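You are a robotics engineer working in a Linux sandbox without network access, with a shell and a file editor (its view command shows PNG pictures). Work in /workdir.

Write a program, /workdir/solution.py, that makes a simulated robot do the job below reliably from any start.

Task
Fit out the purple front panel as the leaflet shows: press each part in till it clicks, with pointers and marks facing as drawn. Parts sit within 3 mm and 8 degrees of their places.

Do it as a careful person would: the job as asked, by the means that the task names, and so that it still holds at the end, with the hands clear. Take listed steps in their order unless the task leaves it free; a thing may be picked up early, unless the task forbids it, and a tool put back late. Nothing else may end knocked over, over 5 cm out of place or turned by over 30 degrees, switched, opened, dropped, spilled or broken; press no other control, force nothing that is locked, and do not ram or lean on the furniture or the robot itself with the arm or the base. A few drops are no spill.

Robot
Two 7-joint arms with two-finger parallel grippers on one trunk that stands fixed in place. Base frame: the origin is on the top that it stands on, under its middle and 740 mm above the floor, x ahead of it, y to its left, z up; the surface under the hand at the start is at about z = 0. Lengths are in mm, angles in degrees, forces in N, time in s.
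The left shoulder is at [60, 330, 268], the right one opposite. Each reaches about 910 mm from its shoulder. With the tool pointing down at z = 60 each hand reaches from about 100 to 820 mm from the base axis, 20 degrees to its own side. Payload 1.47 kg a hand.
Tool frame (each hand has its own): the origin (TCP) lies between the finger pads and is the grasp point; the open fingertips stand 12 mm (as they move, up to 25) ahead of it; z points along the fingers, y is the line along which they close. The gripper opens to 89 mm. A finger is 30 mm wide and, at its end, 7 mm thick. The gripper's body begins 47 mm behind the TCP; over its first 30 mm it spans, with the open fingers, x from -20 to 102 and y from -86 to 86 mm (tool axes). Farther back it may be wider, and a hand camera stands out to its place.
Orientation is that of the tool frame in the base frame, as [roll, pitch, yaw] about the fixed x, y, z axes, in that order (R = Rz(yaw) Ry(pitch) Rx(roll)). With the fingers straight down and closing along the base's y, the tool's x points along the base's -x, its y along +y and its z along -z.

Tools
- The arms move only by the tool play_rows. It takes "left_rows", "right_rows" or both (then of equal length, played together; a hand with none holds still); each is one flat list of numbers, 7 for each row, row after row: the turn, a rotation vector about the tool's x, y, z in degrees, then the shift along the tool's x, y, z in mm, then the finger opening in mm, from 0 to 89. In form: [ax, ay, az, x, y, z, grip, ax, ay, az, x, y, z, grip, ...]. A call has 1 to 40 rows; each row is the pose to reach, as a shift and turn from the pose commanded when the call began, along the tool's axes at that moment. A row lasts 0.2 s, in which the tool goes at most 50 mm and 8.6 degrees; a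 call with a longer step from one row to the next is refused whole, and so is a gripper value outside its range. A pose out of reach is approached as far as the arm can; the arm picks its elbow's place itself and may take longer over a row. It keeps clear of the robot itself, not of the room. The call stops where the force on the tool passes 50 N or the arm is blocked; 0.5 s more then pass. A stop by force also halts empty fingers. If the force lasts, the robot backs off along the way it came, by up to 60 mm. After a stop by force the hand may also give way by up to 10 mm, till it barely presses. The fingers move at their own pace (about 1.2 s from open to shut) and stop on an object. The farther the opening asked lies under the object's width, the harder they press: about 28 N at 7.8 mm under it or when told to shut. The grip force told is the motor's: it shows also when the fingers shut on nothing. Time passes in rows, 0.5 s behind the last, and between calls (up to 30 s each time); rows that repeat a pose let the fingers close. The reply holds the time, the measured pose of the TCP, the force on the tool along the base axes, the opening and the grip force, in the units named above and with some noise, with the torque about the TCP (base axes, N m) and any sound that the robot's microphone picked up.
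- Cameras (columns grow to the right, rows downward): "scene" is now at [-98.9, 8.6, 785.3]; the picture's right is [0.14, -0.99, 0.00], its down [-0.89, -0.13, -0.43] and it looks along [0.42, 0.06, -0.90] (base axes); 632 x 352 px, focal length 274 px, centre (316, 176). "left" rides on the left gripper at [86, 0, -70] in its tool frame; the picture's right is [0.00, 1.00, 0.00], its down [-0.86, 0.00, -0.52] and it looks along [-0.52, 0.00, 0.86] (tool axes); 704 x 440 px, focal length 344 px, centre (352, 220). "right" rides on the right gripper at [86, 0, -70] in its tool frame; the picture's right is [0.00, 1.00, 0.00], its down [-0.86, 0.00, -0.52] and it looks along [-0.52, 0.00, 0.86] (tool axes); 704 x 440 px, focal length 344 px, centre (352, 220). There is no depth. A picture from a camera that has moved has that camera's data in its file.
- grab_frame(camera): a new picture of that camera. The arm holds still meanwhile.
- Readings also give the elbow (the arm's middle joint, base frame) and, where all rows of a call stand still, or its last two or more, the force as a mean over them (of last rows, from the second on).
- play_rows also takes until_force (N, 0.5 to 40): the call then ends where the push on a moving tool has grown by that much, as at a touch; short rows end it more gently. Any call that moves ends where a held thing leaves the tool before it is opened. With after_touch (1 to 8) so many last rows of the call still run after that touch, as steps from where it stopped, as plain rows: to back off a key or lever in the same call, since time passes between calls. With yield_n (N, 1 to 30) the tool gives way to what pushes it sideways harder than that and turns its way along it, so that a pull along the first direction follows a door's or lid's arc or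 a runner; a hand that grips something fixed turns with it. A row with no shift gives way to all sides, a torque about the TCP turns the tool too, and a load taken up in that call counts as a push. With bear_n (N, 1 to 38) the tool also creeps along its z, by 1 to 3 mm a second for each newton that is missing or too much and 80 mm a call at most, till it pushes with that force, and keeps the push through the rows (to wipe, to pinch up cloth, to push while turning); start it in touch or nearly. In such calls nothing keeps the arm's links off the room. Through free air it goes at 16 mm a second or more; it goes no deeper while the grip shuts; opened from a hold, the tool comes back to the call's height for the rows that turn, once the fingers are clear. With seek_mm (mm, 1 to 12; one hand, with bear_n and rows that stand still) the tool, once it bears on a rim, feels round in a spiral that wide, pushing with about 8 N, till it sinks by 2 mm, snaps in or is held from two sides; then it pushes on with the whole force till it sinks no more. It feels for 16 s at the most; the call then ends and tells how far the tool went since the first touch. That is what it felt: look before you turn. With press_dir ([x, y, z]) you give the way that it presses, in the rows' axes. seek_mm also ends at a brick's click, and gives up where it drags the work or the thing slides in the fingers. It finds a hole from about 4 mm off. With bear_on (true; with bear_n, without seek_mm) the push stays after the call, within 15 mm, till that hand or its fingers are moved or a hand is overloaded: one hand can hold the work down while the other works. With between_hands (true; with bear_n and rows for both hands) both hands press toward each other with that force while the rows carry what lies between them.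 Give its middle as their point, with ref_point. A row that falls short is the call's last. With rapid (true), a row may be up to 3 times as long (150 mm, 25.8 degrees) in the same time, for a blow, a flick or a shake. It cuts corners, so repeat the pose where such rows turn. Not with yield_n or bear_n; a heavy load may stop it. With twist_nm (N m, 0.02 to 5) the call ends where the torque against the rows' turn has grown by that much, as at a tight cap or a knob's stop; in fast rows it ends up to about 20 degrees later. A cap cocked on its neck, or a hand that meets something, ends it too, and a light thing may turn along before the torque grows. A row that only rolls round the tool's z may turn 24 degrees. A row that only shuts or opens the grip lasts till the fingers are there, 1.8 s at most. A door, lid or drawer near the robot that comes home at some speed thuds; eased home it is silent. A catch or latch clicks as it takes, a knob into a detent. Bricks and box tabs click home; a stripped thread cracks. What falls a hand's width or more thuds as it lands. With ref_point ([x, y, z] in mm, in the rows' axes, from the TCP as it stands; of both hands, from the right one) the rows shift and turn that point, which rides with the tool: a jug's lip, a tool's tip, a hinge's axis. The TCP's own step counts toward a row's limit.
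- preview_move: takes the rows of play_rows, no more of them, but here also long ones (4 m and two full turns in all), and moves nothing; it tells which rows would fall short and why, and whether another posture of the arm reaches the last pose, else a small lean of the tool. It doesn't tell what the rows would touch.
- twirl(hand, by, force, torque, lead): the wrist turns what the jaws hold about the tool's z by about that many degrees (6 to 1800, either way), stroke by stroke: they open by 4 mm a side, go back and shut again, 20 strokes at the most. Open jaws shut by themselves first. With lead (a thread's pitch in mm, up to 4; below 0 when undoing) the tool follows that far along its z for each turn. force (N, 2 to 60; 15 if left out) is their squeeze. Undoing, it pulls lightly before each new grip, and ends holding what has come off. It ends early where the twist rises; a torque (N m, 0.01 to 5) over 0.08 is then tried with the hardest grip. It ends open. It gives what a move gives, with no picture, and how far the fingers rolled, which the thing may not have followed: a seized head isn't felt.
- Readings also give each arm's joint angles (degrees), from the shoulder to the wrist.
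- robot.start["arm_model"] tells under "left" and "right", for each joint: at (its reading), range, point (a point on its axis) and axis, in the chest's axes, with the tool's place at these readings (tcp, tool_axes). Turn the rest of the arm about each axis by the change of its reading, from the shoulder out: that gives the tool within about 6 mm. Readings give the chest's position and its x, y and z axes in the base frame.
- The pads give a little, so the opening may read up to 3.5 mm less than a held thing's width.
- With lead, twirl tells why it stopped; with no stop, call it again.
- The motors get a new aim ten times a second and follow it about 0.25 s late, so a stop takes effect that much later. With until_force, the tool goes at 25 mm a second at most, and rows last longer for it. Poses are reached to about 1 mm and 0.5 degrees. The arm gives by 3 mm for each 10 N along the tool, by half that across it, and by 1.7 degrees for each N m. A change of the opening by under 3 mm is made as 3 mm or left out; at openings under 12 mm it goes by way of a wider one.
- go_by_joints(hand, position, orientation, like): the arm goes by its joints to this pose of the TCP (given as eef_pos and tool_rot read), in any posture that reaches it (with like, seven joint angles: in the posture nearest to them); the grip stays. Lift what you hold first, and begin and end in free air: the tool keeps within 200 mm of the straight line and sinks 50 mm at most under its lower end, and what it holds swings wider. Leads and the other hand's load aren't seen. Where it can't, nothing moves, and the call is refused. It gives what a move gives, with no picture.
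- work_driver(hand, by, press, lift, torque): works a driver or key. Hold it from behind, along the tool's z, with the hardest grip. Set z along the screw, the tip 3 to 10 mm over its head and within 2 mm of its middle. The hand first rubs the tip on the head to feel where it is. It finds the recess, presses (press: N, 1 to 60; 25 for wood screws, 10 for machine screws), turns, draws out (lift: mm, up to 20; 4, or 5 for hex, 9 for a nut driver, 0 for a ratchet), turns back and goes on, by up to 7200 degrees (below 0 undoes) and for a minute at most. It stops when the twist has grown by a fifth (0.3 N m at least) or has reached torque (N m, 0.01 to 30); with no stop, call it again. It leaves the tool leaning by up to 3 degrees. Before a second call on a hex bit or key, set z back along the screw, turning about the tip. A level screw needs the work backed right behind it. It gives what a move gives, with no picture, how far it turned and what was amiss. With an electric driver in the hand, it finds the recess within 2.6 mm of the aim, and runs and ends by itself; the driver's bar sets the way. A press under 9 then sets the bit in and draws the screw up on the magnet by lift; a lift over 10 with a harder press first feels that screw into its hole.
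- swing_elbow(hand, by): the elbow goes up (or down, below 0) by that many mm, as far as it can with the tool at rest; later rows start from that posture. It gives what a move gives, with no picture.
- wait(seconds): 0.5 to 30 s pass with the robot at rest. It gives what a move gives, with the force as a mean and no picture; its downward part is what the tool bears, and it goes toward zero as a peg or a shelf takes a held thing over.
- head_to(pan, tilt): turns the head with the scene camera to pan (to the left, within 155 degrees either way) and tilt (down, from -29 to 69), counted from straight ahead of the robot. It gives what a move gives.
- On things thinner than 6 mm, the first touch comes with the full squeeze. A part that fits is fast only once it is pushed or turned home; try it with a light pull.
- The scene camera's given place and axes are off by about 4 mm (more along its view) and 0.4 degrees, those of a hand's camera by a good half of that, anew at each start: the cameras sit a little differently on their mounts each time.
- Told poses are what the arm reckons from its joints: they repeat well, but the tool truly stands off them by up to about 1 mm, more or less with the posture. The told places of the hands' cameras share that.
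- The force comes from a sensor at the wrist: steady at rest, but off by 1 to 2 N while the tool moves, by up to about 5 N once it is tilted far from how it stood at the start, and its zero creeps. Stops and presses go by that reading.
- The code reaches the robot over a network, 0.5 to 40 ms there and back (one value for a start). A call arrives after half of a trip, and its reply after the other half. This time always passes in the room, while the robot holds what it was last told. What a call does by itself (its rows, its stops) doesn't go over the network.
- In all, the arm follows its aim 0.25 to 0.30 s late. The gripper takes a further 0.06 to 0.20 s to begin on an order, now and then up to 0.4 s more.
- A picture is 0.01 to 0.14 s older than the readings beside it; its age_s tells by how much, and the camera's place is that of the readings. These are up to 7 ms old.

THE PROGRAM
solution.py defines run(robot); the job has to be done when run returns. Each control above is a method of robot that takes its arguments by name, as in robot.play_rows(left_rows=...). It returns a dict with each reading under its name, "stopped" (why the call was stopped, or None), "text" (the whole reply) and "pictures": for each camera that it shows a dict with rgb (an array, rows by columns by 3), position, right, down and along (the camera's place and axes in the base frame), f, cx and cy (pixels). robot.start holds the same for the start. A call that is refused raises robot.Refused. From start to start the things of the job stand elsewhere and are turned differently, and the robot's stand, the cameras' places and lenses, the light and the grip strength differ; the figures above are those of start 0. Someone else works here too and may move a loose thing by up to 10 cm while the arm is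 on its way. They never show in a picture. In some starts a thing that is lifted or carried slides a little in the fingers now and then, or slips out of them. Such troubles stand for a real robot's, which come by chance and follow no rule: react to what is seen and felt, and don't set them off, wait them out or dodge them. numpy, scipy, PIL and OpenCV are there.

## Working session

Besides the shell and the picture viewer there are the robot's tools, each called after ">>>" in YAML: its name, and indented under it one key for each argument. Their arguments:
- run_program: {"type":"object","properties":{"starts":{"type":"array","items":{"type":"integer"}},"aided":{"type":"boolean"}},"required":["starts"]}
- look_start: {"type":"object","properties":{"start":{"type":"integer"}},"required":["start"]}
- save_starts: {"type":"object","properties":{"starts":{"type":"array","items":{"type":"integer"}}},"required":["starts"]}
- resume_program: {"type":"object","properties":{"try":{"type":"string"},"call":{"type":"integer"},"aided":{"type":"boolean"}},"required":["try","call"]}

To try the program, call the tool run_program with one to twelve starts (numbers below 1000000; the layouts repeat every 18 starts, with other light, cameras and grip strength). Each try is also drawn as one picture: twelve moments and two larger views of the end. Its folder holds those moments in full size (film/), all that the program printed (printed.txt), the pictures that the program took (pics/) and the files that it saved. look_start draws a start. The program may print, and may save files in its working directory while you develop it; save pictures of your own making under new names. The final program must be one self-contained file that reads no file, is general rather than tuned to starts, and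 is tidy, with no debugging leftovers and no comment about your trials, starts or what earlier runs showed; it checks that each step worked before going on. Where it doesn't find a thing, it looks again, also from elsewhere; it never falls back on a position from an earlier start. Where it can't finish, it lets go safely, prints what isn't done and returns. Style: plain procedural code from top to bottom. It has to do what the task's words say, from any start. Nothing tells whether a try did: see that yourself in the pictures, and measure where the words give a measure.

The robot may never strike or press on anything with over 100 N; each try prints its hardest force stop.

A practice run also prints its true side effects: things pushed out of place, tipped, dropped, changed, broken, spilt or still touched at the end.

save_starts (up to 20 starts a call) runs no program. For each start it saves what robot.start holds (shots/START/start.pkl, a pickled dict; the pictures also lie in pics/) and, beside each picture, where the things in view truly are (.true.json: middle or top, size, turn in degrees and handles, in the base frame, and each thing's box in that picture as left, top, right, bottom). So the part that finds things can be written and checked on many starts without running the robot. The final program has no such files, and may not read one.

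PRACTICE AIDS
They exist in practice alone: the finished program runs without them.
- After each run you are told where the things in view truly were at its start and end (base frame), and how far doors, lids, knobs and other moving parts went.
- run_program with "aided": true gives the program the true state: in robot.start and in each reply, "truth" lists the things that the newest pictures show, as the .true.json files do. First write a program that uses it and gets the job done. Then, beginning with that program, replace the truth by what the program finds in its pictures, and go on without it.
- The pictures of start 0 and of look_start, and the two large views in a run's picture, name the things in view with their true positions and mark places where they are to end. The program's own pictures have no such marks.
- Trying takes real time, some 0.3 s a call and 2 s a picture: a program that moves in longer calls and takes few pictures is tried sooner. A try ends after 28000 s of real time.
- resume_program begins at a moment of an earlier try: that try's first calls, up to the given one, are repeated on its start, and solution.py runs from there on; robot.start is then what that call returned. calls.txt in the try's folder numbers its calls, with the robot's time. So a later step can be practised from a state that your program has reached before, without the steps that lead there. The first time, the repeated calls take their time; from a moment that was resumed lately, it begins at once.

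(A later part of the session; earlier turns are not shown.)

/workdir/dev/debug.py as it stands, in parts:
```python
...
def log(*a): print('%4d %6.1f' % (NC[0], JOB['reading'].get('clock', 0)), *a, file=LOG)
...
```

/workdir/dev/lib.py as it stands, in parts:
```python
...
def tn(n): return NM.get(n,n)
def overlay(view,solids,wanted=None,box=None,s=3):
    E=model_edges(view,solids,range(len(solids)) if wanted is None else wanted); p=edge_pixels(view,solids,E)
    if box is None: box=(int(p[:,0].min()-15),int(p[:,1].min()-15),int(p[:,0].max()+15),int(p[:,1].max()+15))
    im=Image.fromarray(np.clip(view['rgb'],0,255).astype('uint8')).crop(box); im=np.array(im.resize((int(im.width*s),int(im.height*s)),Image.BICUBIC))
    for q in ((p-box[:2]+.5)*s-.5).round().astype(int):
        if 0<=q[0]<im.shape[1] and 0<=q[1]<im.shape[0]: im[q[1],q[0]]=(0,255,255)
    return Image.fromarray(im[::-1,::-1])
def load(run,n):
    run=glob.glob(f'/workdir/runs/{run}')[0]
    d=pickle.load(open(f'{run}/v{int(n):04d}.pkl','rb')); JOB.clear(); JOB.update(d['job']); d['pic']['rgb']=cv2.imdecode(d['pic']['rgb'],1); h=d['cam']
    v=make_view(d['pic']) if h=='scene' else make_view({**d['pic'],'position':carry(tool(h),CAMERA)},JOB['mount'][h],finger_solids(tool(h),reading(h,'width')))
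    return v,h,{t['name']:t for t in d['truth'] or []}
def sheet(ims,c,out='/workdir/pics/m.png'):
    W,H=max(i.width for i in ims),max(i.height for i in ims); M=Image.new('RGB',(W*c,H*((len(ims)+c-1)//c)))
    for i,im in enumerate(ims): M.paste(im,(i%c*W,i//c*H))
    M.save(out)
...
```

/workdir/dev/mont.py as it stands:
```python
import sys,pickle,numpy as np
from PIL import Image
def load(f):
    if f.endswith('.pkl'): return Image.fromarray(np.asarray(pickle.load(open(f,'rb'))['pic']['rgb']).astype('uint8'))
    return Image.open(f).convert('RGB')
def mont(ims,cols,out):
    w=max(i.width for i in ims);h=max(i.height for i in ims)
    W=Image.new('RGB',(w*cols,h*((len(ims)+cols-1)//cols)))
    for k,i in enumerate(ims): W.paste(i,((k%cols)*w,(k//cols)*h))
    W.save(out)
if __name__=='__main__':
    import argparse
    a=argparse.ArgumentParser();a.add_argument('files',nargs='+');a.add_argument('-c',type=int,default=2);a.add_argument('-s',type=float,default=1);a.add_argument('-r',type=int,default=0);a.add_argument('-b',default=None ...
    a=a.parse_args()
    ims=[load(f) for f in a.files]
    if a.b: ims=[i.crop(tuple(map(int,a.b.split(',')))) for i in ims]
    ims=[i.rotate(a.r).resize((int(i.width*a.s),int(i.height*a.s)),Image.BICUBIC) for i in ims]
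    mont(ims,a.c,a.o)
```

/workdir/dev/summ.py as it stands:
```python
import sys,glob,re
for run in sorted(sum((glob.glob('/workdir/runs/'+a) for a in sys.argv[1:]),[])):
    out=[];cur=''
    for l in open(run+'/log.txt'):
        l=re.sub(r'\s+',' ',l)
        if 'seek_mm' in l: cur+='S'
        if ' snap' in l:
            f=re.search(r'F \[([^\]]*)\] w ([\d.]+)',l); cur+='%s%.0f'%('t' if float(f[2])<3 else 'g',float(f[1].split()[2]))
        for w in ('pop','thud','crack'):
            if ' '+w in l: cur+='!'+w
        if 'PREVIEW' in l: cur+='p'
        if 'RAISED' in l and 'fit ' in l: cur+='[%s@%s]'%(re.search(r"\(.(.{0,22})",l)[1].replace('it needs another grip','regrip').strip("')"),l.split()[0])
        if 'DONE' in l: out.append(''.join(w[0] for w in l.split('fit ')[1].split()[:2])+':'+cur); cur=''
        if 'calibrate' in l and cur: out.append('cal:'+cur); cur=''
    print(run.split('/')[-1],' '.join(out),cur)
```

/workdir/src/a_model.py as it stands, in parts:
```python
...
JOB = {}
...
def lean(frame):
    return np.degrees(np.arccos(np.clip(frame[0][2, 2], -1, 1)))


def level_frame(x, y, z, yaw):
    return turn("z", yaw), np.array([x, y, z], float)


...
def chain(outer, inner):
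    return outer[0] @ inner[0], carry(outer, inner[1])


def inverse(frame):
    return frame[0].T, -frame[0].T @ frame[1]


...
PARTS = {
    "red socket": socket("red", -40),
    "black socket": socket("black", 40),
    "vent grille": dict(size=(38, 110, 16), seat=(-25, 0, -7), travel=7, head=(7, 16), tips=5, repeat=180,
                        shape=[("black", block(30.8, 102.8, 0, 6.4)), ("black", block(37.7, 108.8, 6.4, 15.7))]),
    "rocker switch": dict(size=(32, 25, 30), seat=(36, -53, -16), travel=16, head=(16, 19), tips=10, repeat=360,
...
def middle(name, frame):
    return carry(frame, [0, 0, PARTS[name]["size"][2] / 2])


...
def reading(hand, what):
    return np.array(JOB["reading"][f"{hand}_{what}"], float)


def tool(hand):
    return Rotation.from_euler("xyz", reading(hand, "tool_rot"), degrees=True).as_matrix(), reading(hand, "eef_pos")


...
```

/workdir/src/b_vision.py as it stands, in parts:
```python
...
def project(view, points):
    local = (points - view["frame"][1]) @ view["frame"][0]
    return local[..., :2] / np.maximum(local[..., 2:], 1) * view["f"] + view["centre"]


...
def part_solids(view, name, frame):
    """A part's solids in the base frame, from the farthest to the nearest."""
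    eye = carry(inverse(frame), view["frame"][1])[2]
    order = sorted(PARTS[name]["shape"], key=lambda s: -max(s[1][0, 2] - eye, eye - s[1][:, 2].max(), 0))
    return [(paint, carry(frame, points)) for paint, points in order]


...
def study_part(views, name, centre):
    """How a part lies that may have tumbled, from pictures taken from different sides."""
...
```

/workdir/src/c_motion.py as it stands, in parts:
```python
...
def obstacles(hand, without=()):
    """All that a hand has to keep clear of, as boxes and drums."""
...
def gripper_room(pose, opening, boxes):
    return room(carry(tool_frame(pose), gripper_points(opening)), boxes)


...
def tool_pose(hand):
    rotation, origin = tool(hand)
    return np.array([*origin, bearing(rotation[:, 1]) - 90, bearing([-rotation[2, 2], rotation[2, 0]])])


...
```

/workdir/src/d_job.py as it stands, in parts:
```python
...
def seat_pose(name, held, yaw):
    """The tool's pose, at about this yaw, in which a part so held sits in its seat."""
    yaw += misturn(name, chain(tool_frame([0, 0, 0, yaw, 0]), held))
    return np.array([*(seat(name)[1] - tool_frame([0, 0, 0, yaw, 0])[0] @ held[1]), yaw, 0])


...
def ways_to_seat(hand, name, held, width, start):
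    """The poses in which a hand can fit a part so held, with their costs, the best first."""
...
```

>>> run_program:
  starts: [9,10,11,12,13,14,15,16,17,18]
  aided: true

```text
start 9: the program ran to its end; ended at 600 s after 470 calls; force stops 0; side effects: none; picture: runs/016_start9/film.png
truly, at the start (base frame, mm): black cable socket middle [460.0, 151.0, 16.0], turned -90.0 degrees; black dust cap middle [177.0, 78.0, 10.0], turned 168.0 degrees; red cable socket middle [476.0, -262.0, 16.0], turned 74.0 degrees; red dust cap middle [424.0, -161.0, 10.0], turned -24.0 degrees; green pilot lamp middle [190.0, 26.0, 14.0], turned -17.0 degrees; yellow pilot lamp middle [400.0, -224.0, 14.0], turned 104.0 degrees; large knob middle [396.0, 225.0, 9.0], turned -54.0 degrees; small knob middle [548.0, -238.0, 9.0], turned -21.0 degrees; rocker switch middle [295.0, -176.0, 15.0], turned -110.0 degrees; amp meter middle [177.0, 312.0, 12.0], turned -97.0 degrees; vent grille middle [393.0, 349.0, 8.0], turned -51.0 degrees; front panel middle [345.0, 5.0, 30.0], turned -90.0 degrees; leaflet middle [617.0, 11.0, 133.0], turned -92.0 degrees
truly, at the end (base frame, mm): black cable socket middle [266.0, 46.0, 37.0], turned -120.0 degrees; black dust cap middle [177.0, 78.0, 10.0], turned 168.0 degrees; red cable socket middle [266.0, -34.0, 37.0], turned 119.0 degrees; red dust cap middle [224.0, -146.0, 11.0], turned 128.0 degrees; green pilot lamp middle [435.0, -2.0, 38.0], turned -17.0 degrees; yellow pilot lamp middle [435.0, -47.0, 38.0], turned 119.0 degrees; large knob middle [381.0, 53.0, 50.0], turned -90.0 degrees; small knob middle [381.0, 0.0, 50.0], turned -91.0 degrees; rocker switch middle [381.0, -47.0, 37.0],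 turned -90.0 degrees; amp meter middle [433.0, 51.0, 36.0], turned -90.0 degrees; vent grille middle [320.0, 6.0, 39.0], turned -90.0 degrees
fit amp meter - it needs another grip
fit small knob - it needs another grip
fit red cap - it slipped out of the fingers
fit red cap - no hand has the room and the reach for it
fit red cap - no hand has the room and the reach for it
fit red cap - no hand has the room and the reach for it
fit red cap - no hand has the room and the reach for it
fit red cap - no hand has the room and the reach for it
fit red cap - no hand has the room and the reach for it
fit red cap - no hand has the room and the reach for it
fit red cap - no hand has the room and the reach for it
fit red cap - no hand has the room and the reach for it
fit red cap - no hand has the room and the reach for it
fit red cap - no hand has the room and the reach for it
Not fitted: red cap, black cap

start 10: the program ran to its end; ended at 659 s after 490 calls; force stops 0; side effects: none; picture: runs/016_start10/film.png
truly, at the start (base frame, mm): black cable socket middle [150.0, 1.0, 16.0], turned -147.0 degrees; black dust cap middle [298.0, 126.0, 10.0], turned 153.0 degrees; red cable socket middle [325.0, -301.0, 16.0], turned -153.0 degrees; red dust cap middle [392.0, -138.0, 10.0], turned -178.0 degrees; green pilot lamp middle [392.0, -261.0, 14.0], turned -113.0 degrees; yellow pilot lamp middle [496.0, -51.0, 14.0], turned -93.0 degrees; large knob middle [347.0, 161.0, 9.0], turned 74.0 degrees; small knob middle [360.0, -209.0, 9.0], turned 38.0 degrees; rocker switch middle [342.0, -138.0, 15.0], turned -130.0 degrees; amp meter middle [419.0, 150.0, 12.0], turned 110.0 degrees; vent grille middle [363.0, 259.0, 8.0], turned 143.0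 degrees; front panel middle [345.0, 5.0, 30.0], turned -90.0 degrees; leaflet middle [629.0, 5.0, 133.0], turned -90.0 degrees
truly, at the end (base frame, mm): black cable socket middle [266.0, 45.0, 36.0], turned -162.0 degrees; black dust cap middle [266.0, 45.0, 53.0], turned 106.0 degrees; red cable socket middle [266.0, -35.0, 36.0], turned -112.0 degrees; red dust cap middle [266.0, -35.0, 53.0], turned -147.0 degrees; green pilot lamp middle [435.0, -3.0, 38.0], turned -80.0 degrees; yellow pilot lamp middle [435.0, -48.0, 38.0], turned -93.0 degrees; large knob middle [381.0, 52.0, 50.0], turned -90.0 degrees; small knob middle [381.0, -1.0, 50.0], turned -87.0 degrees; rocker switch middle [381.0, -48.0, 37.0], turned -90.0 degrees; amp meter middle [433.0, 50.0, 36.0], turned -90.0 degrees; vent grille middle [320.0, 5.0, 39.0], turned 90.0 degrees
fit red socket - it slipped out of the fingers
fit black cap - the fingers did not close on it properly
fit black cap - it needs another grip
fit black cap - it needs another grip
fit black cap - it needs another grip
All parts have clicked into their places.

start 11: the program ran to its end; ended at 526 s after 403 calls; force stops 0; side effects: none; picture: runs/016_start11/film.png
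truly, at the start (base frame, mm): black cable socket middle [166.0, -8.0, 16.0], turned 95.0 degrees; black dust cap middle [374.0, 353.0, 10.0], turned -42.0 degrees; red cable socket middle [259.0, 178.0, 16.0], turned -11.0 degrees; red dust cap middle [346.0, -140.0, 10.0], turned -154.0 degrees; green pilot lamp middle [175.0, -178.0, 14.0], turned -109.0 degrees; yellow pilot lamp middle [283.0, -191.0, 14.0], turned -50.0 degrees; large knob middle [457.0, 242.0, 9.0], turned 7.0 degrees; small knob middle [157.0, -232.0, 9.0], turned 73.0 degrees; rocker switch middle [413.0, -139.0, 15.0], turned 46.0 degrees; amp meter middle [117.0, 205.0, 12.0], turned -27.0 degrees; vent grille middle [364.0, 234.0, 8.0], turned 44.0 degrees; front panel middle [345.0, 5.0, 30.0], turned -90.0 degrees; leaflet middle [614.0, -53.0, 133.0], turned -86.0 degrees; thermal switch middle [330.0, 550.0, 10.0], turned -90.0 degrees
truly, at the end (base frame, mm): black cable socket middle [265.0, 45.0, 36.0], turned 110.0 degrees; black dust cap middle [265.0, 45.0, 53.0], turned -100.0 degrees; red cable socket middle [266.0, -35.0, 36.0], turned -41.0 degrees; red dust cap middle [266.0, -35.0, 53.0], turned -139.0 degrees; green pilot lamp middle [435.0, -3.0, 38.0], turned -63.0 degrees; yellow pilot lamp middle [435.0, -48.0, 38.0], turned -51.0 degrees; large knob middle [380.0, 52.0, 50.0], turned -91.0 degrees; small knob middle [381.0, -1.0, 50.0], turned -91.0 degrees; rocker switch middle [381.0, -48.0, 37.0], turned -90.0 degrees; amp meter middle [432.0, 50.0, 36.0], turned -90.0 degrees; vent grille middle [320.0, 5.0, 39.0], turned 90.0 degrees
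fit vent grille - the fingers met something on their way down
fit amp meter - it needs another grip
fit small knob - it needs another grip
All parts have clicked into their places.

start 12: the program ran to its end; ended at 452 s after 339 calls; force stops 0; side effects: none; picture: runs/016_start12/film.png
truly, at the start (base frame, mm): black cable socket middle [107.0, 133.0, 16.0], turned -127.0 degrees; black dust cap middle [443.0, 184.0, 10.0], turned -68.0 degrees; red cable socket middle [402.0, -207.0, 16.0], turned -114.0 degrees; red dust cap middle [371.0, -328.0, 10.0], turned 125.0 degrees; green pilot lamp middle [96.0, -142.0, 14.0], turned -110.0 degrees; yellow pilot lamp middle [281.0, -253.0, 14.0], turned -6.0 degrees; large knob middle [242.0, -165.0, 9.0], turned -174.0 degrees; small knob middle [375.0, -157.0, 9.0], turned 149.0 degrees; rocker switch middle [160.0, 32.0, 15.0], turned -175.0 degrees; amp meter middle [95.0, 216.0, 12.0], turned -26.0 degrees; vent grille middle [404.0, 357.0, 8.0], turned 30.0 degrees; front panel middle [345.0, 5.0, 30.0], turned -90.0 degrees; leaflet middle [620.0, 23.0, 133.0], turned -90.0 degrees
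truly, at the end (base frame, mm): black cable socket middle [266.0, 45.0, 36.0], turned -158.0 degrees; black dust cap middle [266.0, 45.0, 53.0], turned -99.0 degrees; red cable socket middle [266.0, -35.0, 36.0], turned -85.0 degrees; red dust cap middle [266.0, -35.0, 53.0], turned -174.0 degrees; green pilot lamp middle [435.0, -3.0, 38.0], turned -64.0 degrees; yellow pilot lamp middle [435.0, -48.0, 38.0], turned 24.0 degrees; large knob middle [380.0, 52.0, 50.0], turned -91.0 degrees; small knob middle [381.0, -1.0, 50.0], turned -93.0 degrees; rocker switch middle [381.0, -48.0, 37.0], turned -90.0 degrees; amp meter middle [432.0, 50.0, 36.0], turned -90.0 degrees; vent grille middle [320.0, 5.0, 39.0], turned -90.0 degrees
fit amp meter - it needs another grip
All parts have clicked into their places.

start 13: the program ran to its end; ended at 448 s after 351 calls; force stops 0; side effects: none; picture: runs/016_start13/film.png
truly, at the start (base frame, mm): black cable socket middle [400.0, 179.0, 16.0], turned -159.0 degrees; black dust cap middle [230.0, -146.0, 10.0], turned -74.0 degrees; red cable socket middle [292.0, -192.0, 16.0], turned 178.0 degrees; red dust cap middle [308.0, -145.0, 10.0], turned 170.0 degrees; green pilot lamp middle [319.0, 165.0, 14.0], turned 68.0 degrees; yellow pilot lamp middle [420.0, -333.0, 14.0], turned 168.0 degrees; large knob middle [260.0, 177.0, 9.0], turned 126.0 degrees; small knob middle [458.0, -164.0, 9.0], turned -129.0 degrees; rocker switch middle [173.0, -177.0, 15.0], turned -141.0 degrees; amp meter middle [461.0, 204.0, 12.0], turned -82.0 degrees; vent grille middle [346.0, 291.0, 8.0], turned -98.0 degrees; front panel middle [345.0, 5.0, 30.0], turned -90.0 degrees; leaflet middle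 [614.0, 23.0, 133.0], turned -92.0 degrees; thermal switch middle [330.0, 550.0, 10.0], turned -90.0 degrees; terminal boot middle [255.0, 545.0, 14.0], turned -10.0 degrees; snubber capacitor middle [395.0, 595.0, 13.0], turned -105.0 degrees
truly, at the end (base frame, mm): black cable socket middle [265.0, 44.0, 36.0], turned 170.0 degrees; black dust cap middle [265.0, 44.0, 53.0], turned -59.0 degrees; red cable socket middle [266.0, -35.0, 36.0], turned -152.0 degrees; red dust cap middle [266.0, -35.0, 53.0], turned -160.0 degrees; green pilot lamp middle [435.0, -3.0, 38.0], turned 53.0 degrees; yellow pilot lamp middle [435.0, -48.0, 38.0], turned -162.0 degrees; large knob middle [381.0, 52.0, 50.0], turned -90.0 degrees; small knob middle [381.0, -1.0, 50.0], turned -89.0 degrees; rocker switch middle [381.0, -48.0, 37.0], turned -90.0 degrees; amp meter middle [433.0, 50.0, 36.0], turned -90.0 degrees; vent grille middle [320.0, 5.0, 39.0], turned -90.0 degrees
All parts have clicked into their places.

start 14: the program ran to its end; ended at 342 s after 321 calls; force stops 0; side effects: none; picture: runs/016_start14/film.png
truly, at the start (base frame, mm): black cable socket middle [476.0, -20.0, 16.0], turned -134.0 degrees; black dust cap middle [149.0, -96.0, 10.0], turned 155.0 degrees; red cable socket middle [314.0, -294.0, 16.0], turned -108.0 degrees; green pilot lamp middle [375.0, -349.0, 14.0], turned -177.0 degrees; large knob middle [400.0, -4.0, 9.0], turned 38.0 degrees; small knob middle [415.0, -290.0, 9.0], turned -117.0 degrees; rocker switch middle [102.0, -229.0, 15.0], turned 8.0 degrees; amp meter middle [414.0, 163.0, 12.0], turned -5.0 degrees; vent grille middle [271.0, 44.0, 8.0], turned -165.0 degrees; front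 panel middle [345.0, -145.0, 30.0], turned -90.0 degrees; leaflet middle [624.0, -127.0, 133.0], turned -89.0 degrees
truly, at the end (base frame, mm): black cable socket middle [266.0, -105.0, 36.0], turned -104.0 degrees; black dust cap middle [149.0, -96.0, 10.0], turned 155.0 degrees; red cable socket middle [266.0, -185.0, 36.0], turned -77.0 degrees; red dust cap middle [278.0, -474.0, 10.0], turned -161.0 degrees; green pilot lamp middle [375.0, -349.0, 14.0], turned -177.0 degrees; yellow pilot lamp middle [145.0, -420.0, 10.0], turned -71.0 degrees; large knob middle [400.0, -4.0, 9.0], turned 38.0 degrees; small knob middle [415.0, -290.0, 9.0], turned -117.0 degrees; rocker switch middle [381.0, -198.0, 37.0], turned -90.0 degrees; amp meter middle [433.0, -100.0, 36.0], turned -90.0 degrees; vent grille middle [320.0, -145.0, 39.0], turned 90.0 degrees; terminal boot middle [255.0, 395.0, 14.0], turned -10.0 degrees
fit rocker switch - it needs another grip
fit yellow lamp - the fingers did not close on it properly
fit yellow lamp - no hand has the room and the reach for it
fit yellow lamp - no hand has the room and the reach for it
fit yellow lamp - no hand has the room and the reach for it
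fit yellow lamp - no hand has the room and the reach for it
fit yellow lamp - no hand has the room and the reach for it
fit yellow lamp - no hand has the room and the reach for it
fit yellow lamp - no hand has the room and the reach for it
fit yellow lamp - no hand has the room and the reach for it
fit yellow lamp - no hand has the room and the reach for it
fit yellow lamp - no hand has the room and the reach for it
fit yellow lamp - no hand has the room and the reach for it
Not fitted: yellow lamp, green lamp, small knob, large knob, red cap, black cap

start 15: the program ran to its end; ended at 483 s after 395 calls; force stops 0; side effects: none; picture: runs/016_start15/film.png
truly, at the start (base frame, mm): black cable socket middle [257.0, 192.0, 16.0], turned 85.0 degrees; black dust cap middle [174.0, 240.0, 10.0], turned 39.0 degrees; red cable socket middle [246.0, -218.0, 16.0], turned 53.0 degrees; red dust cap middle [454.0, -146.0, 10.0], turned 25.0 degrees; green pilot lamp middle [298.0, -148.0, 14.0], turned -10.0 degrees; yellow pilot lamp middle [203.0, -337.0, 14.0], turned -86.0 degrees; large knob middle [139.0, -50.0, 9.0], turned 150.0 degrees; small knob middle [355.0, -138.0, 9.0], turned -86.0 degrees; rocker switch middle [259.0, 143.0, 15.0], turned 101.0 degrees; amp meter middle [449.0, 359.0, 12.0], turned 130.0 degrees; vent grille middle [434.0, 228.0, 8.0], turned -71.0 degrees; front panel middle [345.0, 5.0, 30.0], turned -90.0 degrees; leaflet middle [616.0, 22.0, 133.0], turned -92.0 degrees
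truly, at the end (base frame, mm): black cable socket middle [265.0, 45.0, 36.0], turned 71.0 degrees; black dust cap middle [265.0, 45.0, 53.0], turned 24.0 degrees; red cable socket middle [265.0, -35.0, 36.0], turned 51.0 degrees; red dust cap middle [265.0, -35.0, 53.0], turned 56.0 degrees; large knob middle [380.0, 52.0, 50.0], turned -89.0 degrees; small knob middle [381.0, -1.0, 50.0], turned -90.0 degrees; rocker switch middle [381.0, -48.0, 37.0], turned -90.0 degrees; amp meter middle [432.0, 50.0, 36.0], turned -90.0 degrees; vent grille middle [320.0, 5.0, 39.0], turned -90.0 degrees
fit red socket - the fingers did not close on it properly
fit yellow lamp - it needs another grip
fit black cap - it needs another grip
All parts have clicked into their places.

start 16: the program ran to its end; ended at 431 s after 354 calls; force stops 0; side effects: none; picture: runs/016_start16/film.png
truly, at the start (base frame, mm): black cable socket middle [118.0, -62.0, 16.0], turned 29.0 degrees; black dust cap middle [391.0, 143.0, 10.0], turned 39.0 degrees; red cable socket middle [196.0, -207.0, 16.0], turned -153.0 degrees; red dust cap middle [316.0, -198.0, 10.0], turned 163.0 degrees; green pilot lamp middle [475.0, -286.0, 14.0], turned -83.0 degrees; yellow pilot lamp middle [370.0, -152.0, 14.0], turned -89.0 degrees; large knob middle [124.0, 146.0, 9.0], turned 112.0 degrees; small knob middle [445.0, -160.0, 9.0], turned -136.0 degrees; rocker switch middle [497.0, 46.0, 15.0], turned -65.0 degrees; amp meter middle [371.0, 347.0, 12.0], turned -179.0 degrees; vent grille middle [415.0, 258.0, 8.0], turned 126.0 degrees; leaflet middle [629.0, 5.0, 133.0], turned -90.0 degrees; front panel middle [345.0, 5.0, 30.0], turned -90.0 degrees
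truly, at the end (base frame, mm): black cable socket middle [265.0, 46.0, 36.0], turned 59.0 degrees; black dust cap middle [265.0, 46.0, 53.0], turned 9.0 degrees; red cable socket middle [265.0, -35.0, 36.0], turned -138.0 degrees; red dust cap middle [265.0, -35.0, 53.0], turned -166.0 degrees; large knob middle [380.0, 52.0, 50.0], turned -89.0 degrees; rocker switch middle [381.0, -48.0, 37.0], turned -90.0 degrees; amp meter middle [432.0, 51.0, 36.0], turned -90.0 degrees; vent grille middle [319.0, 5.0, 39.0], turned 90.0 degrees
fit rocker switch - it needs another grip
All parts have clicked into their places.

start 17: the program ran to its end; ended at 620 s after 468 calls; force stops 0; side effects: none; picture: runs/016_start17/film.png
truly, at the start (base frame, mm): black cable socket middle [364.0, -108.0, 16.0], turned -177.0 degrees; black dust cap middle [312.0, 312.0, 10.0], turned 171.0 degrees; red cable socket middle [285.0, -209.0, 16.0], turned 18.0 degrees; red dust cap middle [215.0, -88.0, 10.0], turned -100.0 degrees; green pilot lamp middle [346.0, -267.0, 14.0], turned 142.0 degrees; yellow pilot lamp middle [160.0, -96.0, 14.0], turned -145.0 degrees; large knob middle [403.0, 317.0, 9.0], turned 166.0 degrees; small knob middle [153.0, -136.0, 9.0], turned -6.0 degrees; rocker switch middle [265.0, -96.0, 15.0], turned -122.0 degrees; amp meter middle [247.0, 226.0, 12.0], turned 103.0 degrees; vent grille middle [192.0, 309.0, 8.0], turned 89.0 degrees; leaflet middle [563.0, 32.0, 133.0], turned -91.0 degrees; front panel middle [295.0, 55.0, 30.0], turned -90.0 degrees
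truly, at the end (base frame, mm): black cable socket middle [215.0, 95.0, 36.0], turned -136.0 degrees; black dust cap middle [215.0, 94.0, 53.0], turned 126.0 degrees; red cable socket middle [216.0, 15.0, 36.0], turned 63.0 degrees; red dust cap middle [216.0, 14.0, 54.0], turned -85.0 degrees; green pilot lamp middle [384.0, 47.0, 38.0], turned 172.0 degrees; yellow pilot lamp middle [385.0, 2.0, 38.0], turned -160.0 degrees; large knob middle [330.0, 102.0, 50.0], turned -91.0 degrees; small knob middle [330.0, 49.0, 50.0], turned -90.0 degrees; rocker switch middle [331.0, 2.0, 37.0], turned -90.0 degrees; amp meter middle [382.0, 100.0, 36.0], turned -90.0 degrees; vent grille middle [269.0, 55.0, 39.0], turned 90.0 degrees
fit black socket - it slipped out of the fingers
fit vent grille - it needs another grip
fit amp meter - it slipped out of the fingers
fit amp meter - no hand has the room and the reach for it
fit amp meter - it needs another grip
All parts have clicked into their places.

start 18: the program ran to its end; ended at 500 s after 386 calls; force stops 0; side effects: none; picture: runs/016_start18/film.png
truly, at the start (base frame, mm): black cable socket middle [269.0, 157.0, 16.0], turned 85.0 degrees; black dust cap middle [323.0, 155.0, 10.0], turned -44.0 degrees; red cable socket middle [443.0, -265.0, 16.0], turned -63.0 degrees; red dust cap middle [310.0, -108.0, 10.0], turned 47.0 degrees; green pilot lamp middle [209.0, -218.0, 14.0], turned -174.0 degrees; yellow pilot lamp middle [308.0, -287.0, 14.0], turned 59.0 degrees; large knob middle [84.0, 224.0, 9.0], turned 179.0 degrees; small knob middle [249.0, -191.0, 9.0], turned -35.0 degrees; rocker switch middle [480.0, -185.0, 15.0], turned 139.0 degrees; amp meter middle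 [382.0, 194.0, 12.0], turned 119.0 degrees; vent grille middle [266.0, 266.0, 8.0], turned 103.0 degrees; front panel middle [345.0, 5.0, 30.0], turned -90.0 degrees; leaflet middle [633.0, -70.0, 133.0], turned -90.0 degrees
truly, at the end (base frame, mm): black cable socket middle [265.0, 45.0, 36.0], turned 71.0 degrees; black dust cap middle [265.0, 45.0, 53.0], turned -63.0 degrees; red cable socket middle [266.0, -35.0, 36.0], turned -18.0 degrees; red dust cap middle [266.0, -36.0, 53.0], turned 78.0 degrees; green pilot lamp middle [435.0, -3.0, 38.0], turned -124.0 degrees; large knob middle [381.0, 52.0, 50.0], turned -90.0 degrees; small knob middle [381.0, -1.0, 50.0], turned -91.0 degrees; rocker switch middle [381.0, -48.0, 37.0], turned -90.0 degrees; amp meter middle [433.0, 50.0, 36.0], turned -90.0 degrees; vent grille middle [320.0, 5.0, 39.0], turned 90.0 degrees
fit large knob - it needs another grip
fit black cap - no hand has the room and the reach for it
All parts have clicked into their places.
```

```bash
cd /workdir; python3 dev/summ.py '016*' | sed 's/\[no hand has the room a@/[nohand@/g; s/\(\[nohand@[0-9]*\]\)\{3,\}/[nohand...]/g'; cat > dev/show.sh <<'E'
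#!/bin/sh
sed 's/  */ /g; s/np.float64//g; s/array//g' /workdir/runs/$1/log.txt | awk -v a=$2 -v b=$3 '$1>=a && $1<=b' | grep -v "picture\|go_by\|swing${4:+\|$4}" | cut -c1-${W:-190}
E
chmod +x dev/show.sh; grep -n "did not close" runs/016_start1[045]/log.txt | grep -v pick_up | cut -c1-60
```

```text
016_start10 rs:[it slipped out of the @55]g12 bs:g20 vg:t20 rs:St18 am:St18 yl:g18 gl:g14 sk:g13 lk:g16 rc:g14 bc:[the fingers did not cl@365][regrip@389][regrip@416][regrip@447]g14 
016_start11 rs:g12 bs:g12 vg:[the fingers met someth@102]St27 rs:t16 am:[regrip@190]St20 yl:g14 gl:Sg16 sk:[regrip@289]pg18 lk:Sg15 rc:g10 bc:g7 
016_start12 rs:g17 bs:g17 vg:t20 rs:St18 am:[regrip@160]t18 yl:g14 gl:Sg1 sk:Sg0 lk:g17 rc:g14 bc:g8 
016_start13 rs:g12 bs:g16 vg:t21 rs:St16 am:St19 yl:g14 gl:g15 sk:g15 lk:g16 rc:g13 bc:g15 
016_start14 rs:g12 bs:g12 vg:t21 rs:[regrip@131]St14 am:St19 [the fingers did not cl@215][nohand...]
016_start15 rs:[the fingers did not cl@54]g12 bs:g16 vg:t23 rs:St20 am:t21 yl:[regrip@228]g16 gl:g14 sk:g16 lk:g15 rc:g12 bc:[regrip@363]g12 
016_start16 rs:g21 bs:g12 vg:t20 rs:[regrip@138]t18 am:St20 yl:g18 gl:g16 sk:g17 lk:g18 rc:g10 bc:g12 
016_start17 rs:g12 bs:[it slipped out of the @81]g12 vg:ppp[regrip@137]t18 rs:t17 am:[it slipped out of the @216][nohand@236][regrip@256]St20 yl:g14 gl:Sg15 sk:g14 lk:g17 rc:g8 bc:g14 
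016_start18 rs:g18 bs:g15 vg:t20 rs:St20 am:t20 yl:g15 gl:pg14 sk:g13 lk:[regrip@286]g18 rc:g7 bc:[nohand@355]g7 
016_start9 rs:g9 bs:g12 vg:t25 rs:St16 am:[regrip@166]t17 yl:g14 gl:g14 sk:[regrip@257]g15 lk:g14 [it slipped out of the @333][nohand...]
runs/016_start10/log.txt:336: 365  504.8   fit RAISED Setbac
runs/016_start14/log.txt:191: 215  289.6   fit RAISED Setbac
runs/016_start15/log.txt:52:  54   88.3   fit RAISED Setback
```

```bash
cd /workdir && dev/show.sh 016_start14 205 232 "PREV"; echo; dev/show.sh 016_start15 44 54; echo;  dev/show.sh 016_start10 355 365; echo; dev/show.sh 016_start11 94 106;  W=250 dev/show.sh 016_start18 354 360
```

```text
 206 280.9 travel right [ 219.2 -394.7 139.4 -254.8 -20. ] q [-52. -46. 14. 167. 21. 77. 23.]
 207 280.9 find_parts green lamp [ 375.2 -349. -0. ] h-0.4 l0 q0.78; yellow lamp [ 217.8 -385. -0. ] h1.7 l0 q0.91; black cap [150.8 -97.4 0. ] h-0.5 l0 q0.90;
 207 280.9 track_part yellow lamp [ 217.8 -385. -0. ] h3.0 l0
 209 282.3 find_parts yellow lamp [ 212.4 -387.1 -0. ] h0.2 l0 q0.80; black cap [151.2 -97.1 0. ] h-0.7 l0 q0.86;
 209 282.3 track_part yellow lamp [ 212.4 -387.1 -0. ] h5.6 l0
 212 285.7 play_ r 9 {'until_force': 4} [ 214.4 -394.9 40.1 -254.8 -19.6] F [ 0. -0.1 0.1] w 34.9 
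 215 289.6 pick_up RAISED Setback('the fingers did not close on it properly')
 215 289.6 fit RAISED Setback('the fingers did not close on it properly')
 218 292.6 travel right [ 236.6 -477.3 221.6 -255.1 -15. ] q [-60. -38. 10. 149. 12. 83. 20.]
 219 292.6 find_parts red cap [ 277.7 -474.1 0. ] h0.2 l0 q0.96; yellow lamp [ 157.3 -416.4 10.6] h10.4 l94 q0.76; green lamp [ 375. -348.6 -0. ] h-0.3 l0 q0.87; small knob [ 416.1 -290.8 -0
 221 294.4 travel right [ 151.7 -434. 125.7 -239.7 -15.1] q [-56. -55. 5. 173. 6. 77. 4.]
 224 296.3 travel right [ 159.5 -423.2 126.5 -194.8 -15. ] q [-40. -58. 6. 175. -1. 77. -22.]
 227 297.2 travel right [ 159.4 -423.2 126.5 -195. -15. ] q [-40. -58. 6. 175. -0. 77. -22.]
 228 297.2 study_part yellow lamp [ 157.8 -416.6 11.7] h7.0 l96
 228 297.2 plan_grips yellow lamp 0 []
 228 297.2 pick_up RAISED OutOfReach('no hand has the room and the reach for it')
 228 297.2 fit RAISED OutOfReach('no hand has the room and the reach for it')
 230 299.1 travel right [ 158.5 -429.8 126.9 -210.3 -15.1] q [-46. -55. 5. 173. 1. 76. -14.]

 45 76.3 travel right [ 244.8 -216.6 143.6 -225.2 0.3] q [ 16. -53. 17. 170. 15. 62. 64.]
 46 76.3 find_parts yellow lamp [ 200.3 -336.1 -0. ] h-0.2 l0 q0.90; small knob [ 353.9 -139.1 -0. ] h2.2 l0 q0.89; red socket [ 244.9 -218.2 0. ] h-1.6 l0 q0.94; green lamp [ 296.9 -148.4 -
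 46 76.3 track_part red socket [ 244.9 -218.2 -0. ] h-2.0 l0
 48 78.8 find_parts yellow lamp [ 200. -336.5 0. ] h-1.8 l0 q0.84; small knob [ 354.1 -139.3 -0. ] h2.5 l0 q0.90; red socket [ 241.9 -207.2 -0. ] h0.5 l0 q0.91; green lamp [ 297.1 -148.2 -0.
 48 78.8 track_part red socket [ 241.9 -207.2 -0. ] h-2.0 l0
 51 84.2 play_ r 9 {'until_force': 4} [ 242.6 -206.8 44.7 -225.4 0. ] F [-0.2 0.6 0.5] w 47.5 
 54 88.3 pick_up RAISED Setback('the fingers did not close on it properly')
 54 88.3 fit RAISED Setback('the fingers did not close on it properly')

 355 495.3 travel left [ 298.2 126.9 134.9 -269.9 0.1] q [ 11. -26. 30. 156. 17. 49. -63.]
 356 495.3 find_parts black cap [297.8 126. 0. ] h-0.1 l0 q0.96;
 356 495.3 track_part black cap [297.8 126. -0. ] h-0.5 l0
 358 496.7 find_parts black cap [299.3 134.3 -0. ] h-0.3 l0 q0.89;
 358 496.7 track_part black cap [299.3 134.3 -0. ] h-0.6 l0
 361 500.1 play_ l 10 {'until_force': 4} [299. 134.6 34.6 89.6 -0.4] F [-0.1 0. 0.4] w 38.7 
 365 504.8 pick_up RAISED Setback('the fingers did not close on it properly')
 365 504.8 fit RAISED Setback('the fingers did not close on it properly')

 94 131.0 travel left [ 364.6 234.4 128.5 -136.2 -0.1] q [ -1. -22. 19. 155. 10. 46. 53.]
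 95 131.0 find_parts large knob [459.1 242.3 0.1] h98.0 l0 q0.85; vent grille [366.4 233.7 0. ] h133.7 l0 q0.81;
 95 131.0 track_part vent grille [366.5 233.7 0. ] h133.7 l0
 97 133.0 find_parts large knob [458.7 242.4 0.1] h97.9 l0 q0.85; vent grille [371.1 249.7 -0. ] h133.5 l0 q0.67;
 97 133.0 track_part vent grille [366.2 245.1 0. ] h133.5 l0
 101 138.2 play_ l 10 {'until_force': 4} [ 366. 244.9 38.9 -136.6 -0. ] F [-0.5 -0.5 1. ] w 53.6 TOUCH 
 102 139.2 pick_up RAISED Setback('the fingers met something on their way down')
 102 139.2 fit RAISED Setback('the fingers met something on their way down')
 105 142.1 travel left [ 382.8 261.7 238.3 -120.3 -0.3] q [ -7. -29. 16. 141. 9. 67. 64.]
 106 142.1 find_parts black cap [376.6 353.7 -0. ] h-0.1 l0 q0.90; large knob [459.8 242.9 0. ] h98.0 l0 q0.75; yellow lamp [ 288. -191. -0.] h0.2 l0 q0.54;
 355 465.5 pick_up black cap True [322.5 155. -0. ] h1.8 l0 in hand [ 0. 0. 34.7] w 20.6 27.8
 355 465.5 fit RAISED OutOfReach('no hand has the room and the reach for it')
 357 467.6 travel left [ 304.2 183.9 106.5 -260. 0. ] q [ 10. -27. 23. 163. 15. 43. -60.]
 358 467.6 find_parts
 360 472.7 play_ l 18 {'until_force': 3} [ 305.1 183.6 34.5 -260. -0.1] F [0.6 0.3 0.5] w 20.6 TOUCH 
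```

```bash
cd /workdir && W=170; export W; dev/show.sh 016_start9 331 360 "PREV\|pick_up RAI"; echo; dev/show.sh 016_start10 52 75 "PREV\|plan_g" | head -24; echo; dev/show.sh 016_start17 78 98 "PREV\|plan_g\|find_p";  echo; dev/show.sh 016_start17 213 275 "PREV\|find_p\|travel"
```

```text
 331 425.6 measure_panel True
 331 425.6 aim_at_seat [ 267. -33.4 78.9 -240.1 0. ] panel [346.3 6. 38.3] h-0.4 l0 part [265.8 -33.3 65.4] h28.6 l0
 332 426.2 play_ r 1 [ 266.7 -33.2 99.9 -240.2 -0. ] F [-0.2 -0.6 -0.3] w 0.0 the held thing left the tool 
 333 427.0 fit RAISED Setback('it slipped out of the fingers')
 336 430.4 travel right [ 274.8 -64.6 237.5 -255.2 0. ] q [ 4. -34. 40. 139. 22. 70. 106.]
 337 430.4 find_parts red cap [ 230.9 -138.1 6.9] h-138.5 l70 q0.79; black cap [179.1 80.4 0. ] h0.4 l0 q0.98;
 340 433.4 travel right [ 217. -131.9 127.6 -239.8 -0.1] q [ 42. -38. 11. 167. 9. 51. 105.]
 343 436.9 travel right [ 213.3 -154.5 126.8 -135. 0.4] q [ 61. -45. -14. 170. -12. 54. 13.]
 347 441.6 travel right [ 236.5 -151. 126.6 -30.1 -0.1] q [ 60. -39. -16. 167. -13. 52. -94.]
 348 441.6 study_part red cap [ 231.9 -139.1 9.1] h-112.8 l88
 348 441.6 plan_grips red cap 0 []
 348 441.6 fit RAISED OutOfReach('no hand has the room and the reach for it')
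 350 443.6 travel right [ 235.8 -152.7 126.6 -30.1 -0.1] q [ 60. -39. -16. 167. -13. 52. -94.]
 355 452.1 travel right [ 223.9 -130.7 125.6 -269.9 0.2] q [ 42. -36. 10. 166. 7. 50. 135.]
 358 455.6 travel right [ 210. -148.6 126.2 -164.9 -0.2] q [ 62. -43. -13. 170. -11. 54. 44.]
 359 455.6 study_part red cap [ 232.4 -138.9 11. ] h-25.5 l93
 359 455.6 plan_grips red cap 0 []
 359 455.6 fit RAISED OutOfReach('no hand has the room and the reach for it')

 52 89.3 pick_up red socket True [ 325.2 -301.3 -0. ] h-0.4 l0 in hand [-0.5 -0. 44.9] w 31.2 27.7
 54 91.9 play_ r 15 [ 285.6 -122.5 116.6 -191.3 0.2] F [-0.5 -0.3 0.4] w 0.0 the held thing left the tool 
 55 92.7 travel RAISED Setback('it slipped out of the fingers')
 55 92.7 fit RAISED Setback('it slipped out of the fingers')
 58 96.0 travel right [ 316.6 -131. 238.3 -194.8 -0. ] q [ 12. -32. 22. 142. 12. 68. 41.]
 59 96.0 find_parts red cap [ 392.1 -137.6 0. ] h0.5 l0 q1.00; small knob [ 360.7 -208.1 0. ] h127.8 l0 q0.72; rocker switch [ 342. -137. -0.] h-39.6 l0 q0.79; red socket
 61 99.5 travel right [ 282.8 -163.7 132. -210.3 0. ] q [ 12. -34. 27. 162. 19. 51. 52.]
 64 103.0 travel right [ 293.2 -185.2 131.8 -104.9 -0.1] q [ 30. -32. 2. 163. 2. 49. -44.]
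 67 107.3 travel right [ 310. -172.2 132.1 -0.3 0. ] q [ 50. -28. -19. 159. -12. 48. -138.]
 68 107.3 study_part red socket [ 296.3 -171.9 0.1] h-1.6 l1
 71 114.6 travel right [ 296. -171.9 145.2 -104.7 -0.1] q [ 31. -31. 3. 160. 2. 51. -43.]
 72 114.6 find_parts red cap [ 392.3 -137.7 0. ] h0.1 l0 q0.93; rocker switch [ 342.7 -137.4 -0. ] h-39.7 l0 q0.73; red socket [ 296.3 -171.6 0. ] h0.5 l0 q0.95; small kn
 72 114.6 track_part red socket [ 296.3 -171.6 0. ] h-0.5 l0
 74 117.1 find_parts red cap [ 392.5 -138. 0. ] h-2.4 l0 q0.87; rocker switch [ 342.6 -137.8 0. ] h-39.7 l0 q0.66; red socket [ 296.2 -172. 0. ] h0.1 l0 q0.93; small knob
 74 117.1 track_part red socket [ 296.2 -172. 0. ] h-0.1 l0

 78 113.8 pick_up black socket True [ 363.6 -108. -0. ] h2.9 l0 in hand [-0.2 -0.1 44.8] w 32.0 27.8
 80 115.2 play_ r 14 [ 349.1 -88.5 116.7 -236.4 0.5] F [0.4 0.2 0.2] w 0.0 the held thing left the tool 
 81 116.0 travel RAISED Setback('it slipped out of the fingers')
 81 116.0 fit RAISED Setback('it slipped out of the fingers')
 84 119.3 travel right [ 356.7 -119.2 238.2 -255. 0.2] q [ 7. -23. 25. 136. 10. 66. 101.]
 87 122.7 travel right [ 350.3 -100.9 132.2 -240.3 -0. ] q [ 9. -12. 29. 145. 8. 46. 92.]
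 90 126.3 travel right [ 348.6 -123.3 132.1 -134.9 0.3] q [ 22. -14. 14. 149. 5. 45. -14.]
 93 129.9 travel right [ 371.3 -119.9 132.6 -29.8 -0.5] q [ 32. -10. 2. 145. -0. 45. -116.]
 94 129.9 study_part black socket [ 358.4 -113. 0. ] h1.2 l1
 97 134.5 travel right [ 357.1 -113.9 144.5 -30.1 0.1] q [ 33. -13. 3. 145. 1. 47. -115.]
 98 134.5 track_part black socket [ 358.1 -113.2 0. ] h1.2 l0

 213 269.6 pick_up amp meter True [248.5 226. -0.1] h-166.7 l0 in hand [-0.9 0. 33.3] w 49.3 27.2
 215 273.0 play_ r 14 [306.9 170.8 105.7 -67.1 0.1] F [ 0.4 -0.1 -0.2] w 9.5 the held thing left the tool 
 216 273.8 fit RAISED Setback('it slipped out of the fingers')
 236 302.9 study_part amp meter [317.5 207.7 13.6] h-102.1 l85
 236 302.9 plan_grips amp meter 0 []
 236 302.9 pick_up RAISED OutOfReach('no hand has the room and the reach for it')
 236 302.9 fit RAISED OutOfReach('no hand has the room and the reach for it')
 246 316.8 study_part amp meter [317.1 207.2 13.5] h-99.6 l82
 246 316.8 plan_grips amp meter 1 [{'cost': (50.17835280813314), 'hand': 'left', 'pose': ([311.2, 187.4, 30.6, 73.6, -10. ]), 'width': 49, 'opening': 65, 'end': (68.0), '
 250 322.1 track_part amp meter [317.2 206.6 13.3] h-101.9 l83
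 252 324.3 track_part amp meter [317.4 207.2 12.3] h-104.8 l82
 255 328.8 play_ l 10 {'until_force': 4} [311.8 187.6 30.3 73.4 -10.1] F [0.1 0.4 0.1] w 64.9 
 256 330.8 pick_up amp meter False [317.6 207.1 12.3] h-104.8 l82 in hand [-16.8 -0. 21.5] w 49.0 27.5
 256 330.8 fit RAISED Setback('it needs another grip')
 262 344.1 play_ l 18 {'until_force': 3} [ 320.6 -165. 24.1 -179.8 67.8] F [0.5 0. 0.5] w 49.0 TOUCH 
 264 346.5 put_aside
```

```bash
cd /workdir && cat > solution.py <<'E'
def run(robot):
    for i in range(7):
        t=[(x['centre'],x['yaw']) for x in robot.grab_frame(camera='right')['truth'] if x['name']=='yellow pilot lamp']
        r=robot.wait(seconds=.5); print(r['clock'],t,r.get('heard'))
E
```

```text
(no output)
```

>>> resume_program:
  try: "016_start14"
  call: 209
  aided: true

```text
start 14: the program ran to its end; ended at 290 s after 14 calls; force stops 0; side effects: none; picture: runs/017_start14/film.png
truly, at the start (base frame, mm): black cable socket middle [476.0, -20.0, 16.0], turned -134.0 degrees; black dust cap middle [149.0, -96.0, 10.0], turned 155.0 degrees; red cable socket middle [314.0, -294.0, 16.0], turned -108.0 degrees; green pilot lamp middle [375.0, -349.0, 14.0], turned -177.0 degrees; large knob middle [400.0, -4.0, 9.0], turned 38.0 degrees; small knob middle [415.0, -290.0, 9.0], turned -117.0 degrees; rocker switch middle [102.0, -229.0, 15.0], turned 8.0 degrees; amp meter middle [414.0, 163.0, 12.0], turned -5.0 degrees; vent grille middle [271.0, 44.0, 8.0], turned -165.0 degrees; front panel middle [345.0, -145.0, 30.0], turned -90.0 degrees; leaflet middle [624.0, -127.0, 133.0], turned -89.0 degrees
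truly, at the end (base frame, mm): black cable socket middle [266.0, -105.0, 36.0], turned -104.0 degrees; black dust cap middle [149.0, -96.0, 10.0], turned 155.0 degrees; red cable socket middle [266.0, -185.0, 36.0], turned -77.0 degrees; green pilot lamp middle [375.0, -349.0, 14.0], turned -177.0 degrees; yellow pilot lamp middle [145.0, -420.0, 10.0], turned -71.0 degrees; large knob middle [400.0, -4.0, 9.0], turned 38.0 degrees; small knob middle [415.0, -290.0, 9.0], turned -117.0 degrees; rocker switch middle [381.0, -198.0, 37.0], turned -90.0 degrees; amp meter middle [433.0, -100.0, 36.0], turned -90.0 degrees; vent grille middle [320.0, -145.0, 39.0], turned 90.0 degrees; front panel middle [345.0, -145.0, 30.0], turned -90.0 degrees; terminal boot middle [255.0, 395.0, 14.0], turned -10.0 degrees
283.4 [([187.0, -399.0, 14.0], -63.0)] None
284.5 [([145.0, -420.0, 10.0], -71.0)] None
285.6 [([145.0, -420.0, 10.0], -71.0)] None
286.6 [([145.0, -420.0, 10.0], -71.0)] None
287.7 [([145.0, -420.0, 10.0], -71.0)] None
288.8 [([145.0, -420.0, 10.0], -71.0)] None
289.8 [([145.0, -420.0, 10.0], -71.0)] None
```

```bash
cd /workdir/dev && cat > t27.py <<'E'
from lib import *
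v,h,T=load('016_start14',228); print(T['yellow pilot lamp'])
v,h,T=load('016_start9',348); print(T['red dust cap'])
v,h,T=load('016_start17',246); print(T['amp meter'])
v,h,T=load('016_start18',355); print({k:f[1] for k,f in JOB['loose'].items()},JOB['panel'][1])
held=chain(inverse(tool(h)),level_frame(322.5,155,0,1.8)); print(tool_pose(h),reading(h,'tool_rot'),[(round(c,1),p) for c,p in ways_to_seat(h,'black cap',held,21,tool_pose(h))])
for yaw in range(0,360,90):
    pose=seat_pose('black cap',held,yaw); print(pose,gripper_room(pose,29,obstacles(h,['black cap'])))
E
python3 t27.py; W=150 ./show.sh 016_start10 366 475 "PREV\|find_p\|travel\|plan_g\|track"
```

```text
{'name': 'yellow pilot lamp', 'centre': [145.0, -420.0, 10.0], 'size': [19.0, 19.0, 28.0], 'yaw': -71.0, 'tilt': 90, 'foot_top_z': [-3.0, 22.0]}
{'name': 'red dust cap', 'centre': [224.0, -146.0, 11.0], 'size': [21.0, 21.0, 20.0], 'yaw': 128.0, 'tilt': 90, 'foot_top_z': [-4.0, 25.0]}
{'name': 'amp meter', 'centre': [314.0, 197.0, 14.0], 'size': [49.0, 30.0, 23.0], 'yaw': -17.0, 'tilt': 81, 'foot_top_z': [-2.0, 31.0]}
{} [344.83   3.99  37.97]
[ 322.6  155.    34.7 -254.6   -0. ] [179.9   0.  -74.6] []
[266.11  44.55  77.67   0.     0.  ] 1.4758063743326275
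[266.17  44.56  77.67  90.     0.  ] 1.4758063743326275
[266.17  44.63  77.67 180.     0.  ] 1.4758063743326275
[266.1   44.62  77.67 270.     0.  ] 1.4758063743326275
 379 517.9 study_part black cap [313.7 234.7 10.7] h107.0 l92
 388 530.8 play_ l 9 {'until_force': 4} [303.9 212.9 30.8 63. -19.9] F [-0.2 -0.1 0.4] w 37.6 
 389 532.1 pick_up black cap False [314.9 234.2 10.5] h100.9 l92 in hand [-15.6 -0.1 27.3] w 20.8 27.9
 389 532.1 fit RAISED Setback('it needs another grip')
 394 541.4 play_ l 18 {'until_force': 3} [315.3 202.8 24.7 60.2 68. ] F [0.1 0. 1.1] w 20.3 TOUCH 
 396 543.5 put_aside
 406 554.7 study_part black cap [304. 183.8 26.3] h-0.5 l179
 415 563.5 play_ l 9 {'until_force': 4} [303.6 197.8 36.7 -90.1 -19.8] F [-0.1 0.1 0.4] w 36.8 
 416 564.9 pick_up black cap False [303.7 183.6 26.1] h-0.3 l180 in hand [-9.6 -0.1 15. ] w 20.8 27.8
 416 564.9 fit RAISED Setback('it needs another grip')
 421 574.0 play_ l 18 {'until_force': 3} [301.3 285.1 25.5 -99.8 68.1] F [ 0.3 -0.6 1. ] w 20.8 TOUCH 
 423 576.1 put_aside
 435 592.2 study_part black cap [304.9 321. 9.8] h-114.5 l88
 446 602.4 play_ l 10 {'until_force': 4} [301.8 296.7 30. 82.2 -20.1] F [-0.2 0.1 0.3] w 37.1 
 447 603.8 pick_up black cap False [305. 321.7 9.8] h-120.9 l89 in hand [-16.7 0.1 27.5] w 20.8 28.0
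 447 603.8 fit RAISED Setback('it needs another grip')
 452 614.6 play_ l 18 {'until_force': 3} [308.7 284. 26. 80. 67.9] F [0.4 0.2 0.9] w 20.3 TOUCH 
 454 616.7 put_aside
 465 629.3 study_part black cap [305. 262.5 0.1] h-1.3 l0
 473 638.1 play_ l 9 {'until_force': 4} [305. 262.8 35.9 -90.1 0.1] F [0. 0.3 0.2] w 36.8 
 475 639.5 pick_up black cap True [305.1 262.5 0. ] h0.4 l0 in hand [-0.2 -0. 36. ] w 20.8 27.6
```

```bash
cd /workdir/dev && cat >> lib.py <<'E'
def study_views(run,c):
    run=glob.glob(f'/workdir/runs/{run}')[0].split('/')[-1]
    cs=[k for k in sorted(int(f[-8:-4]) for f in glob.glob(f'/workdir/runs/{run}/v*.pkl')) if k<=int(c)][-3:]
    out=[load(run,k) for k in cs]; T={}
    for o in out: T.update(o[2])
    return [o[0] for o in out],T
def crop(v,n,f,size=200,mm=None):
    p=project(v,middle(n,f)).astype(int); r=int((mm or max(PARTS[n]['size'])*.6+12)*344/np.linalg.norm(f[1]-v['frame'][1]))
    return overlay(v,part_solids(v,n,f),None,(p[0]-r,p[1]-r,p[0]+r,p[1]+r),size/2/r)
E
cat > t28.py <<'E'
from lib import *
ims=[]
for run,c,n in (('016_start10',379,'black cap'),('016_start10',406,'black cap'),('016_start10',435,'black cap'),('016_start9',348,'red cap')):
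    vs,T=study_views(run,c); t=time.time(); f=study_part(vs,n,np.array(T[tn(n)]['centre'])); print(T[tn(n)],middle(n,f),lean(f),time.time()-t)
    ims+=[crop(v,n,f,170) for v in vs]
sheet(ims,6)
E
python3 t28.py
```

```text
{'name': 'black dust cap', 'centre': [309.0, 225.0, 11.0], 'size': [21.0, 21.0, 20.0], 'yaw': 153.0, 'tilt': 90, 'foot_top_z': [-1.0, 23.0]} [309.22 225.78  10.36] 92.49485459793677 1.0979857444763184
{'name': 'black dust cap', 'centre': [304.0, 184.0, 10.0], 'size': [21.0, 21.0, 20.0], 'yaw': 139.0, 'tilt': 0, 'foot_top_z': [0.0, 20.0]} [304.27 183.9    9.9 ] 0.926103618348497 1.0377678871154785
{'name': 'black dust cap', 'centre': [304.0, 311.0, 11.0], 'size': [21.0, 21.0, 20.0], 'yaw': 173.0, 'tilt': 90, 'foot_top_z': [-4.0, 25.0]} [303.55 311.13  10.05] 88.30513841471102 1.0579419136047363
{'name': 'red dust cap', 'centre': [224.0, -146.0, 11.0], 'size': [21.0, 21.0, 20.0], 'yaw': 128.0, 'tilt': 90, 'foot_top_z': [-4.0, 25.0]} [ 223.98 -145.16    9.46] 87.88476256742284 0.9754064083099365
```

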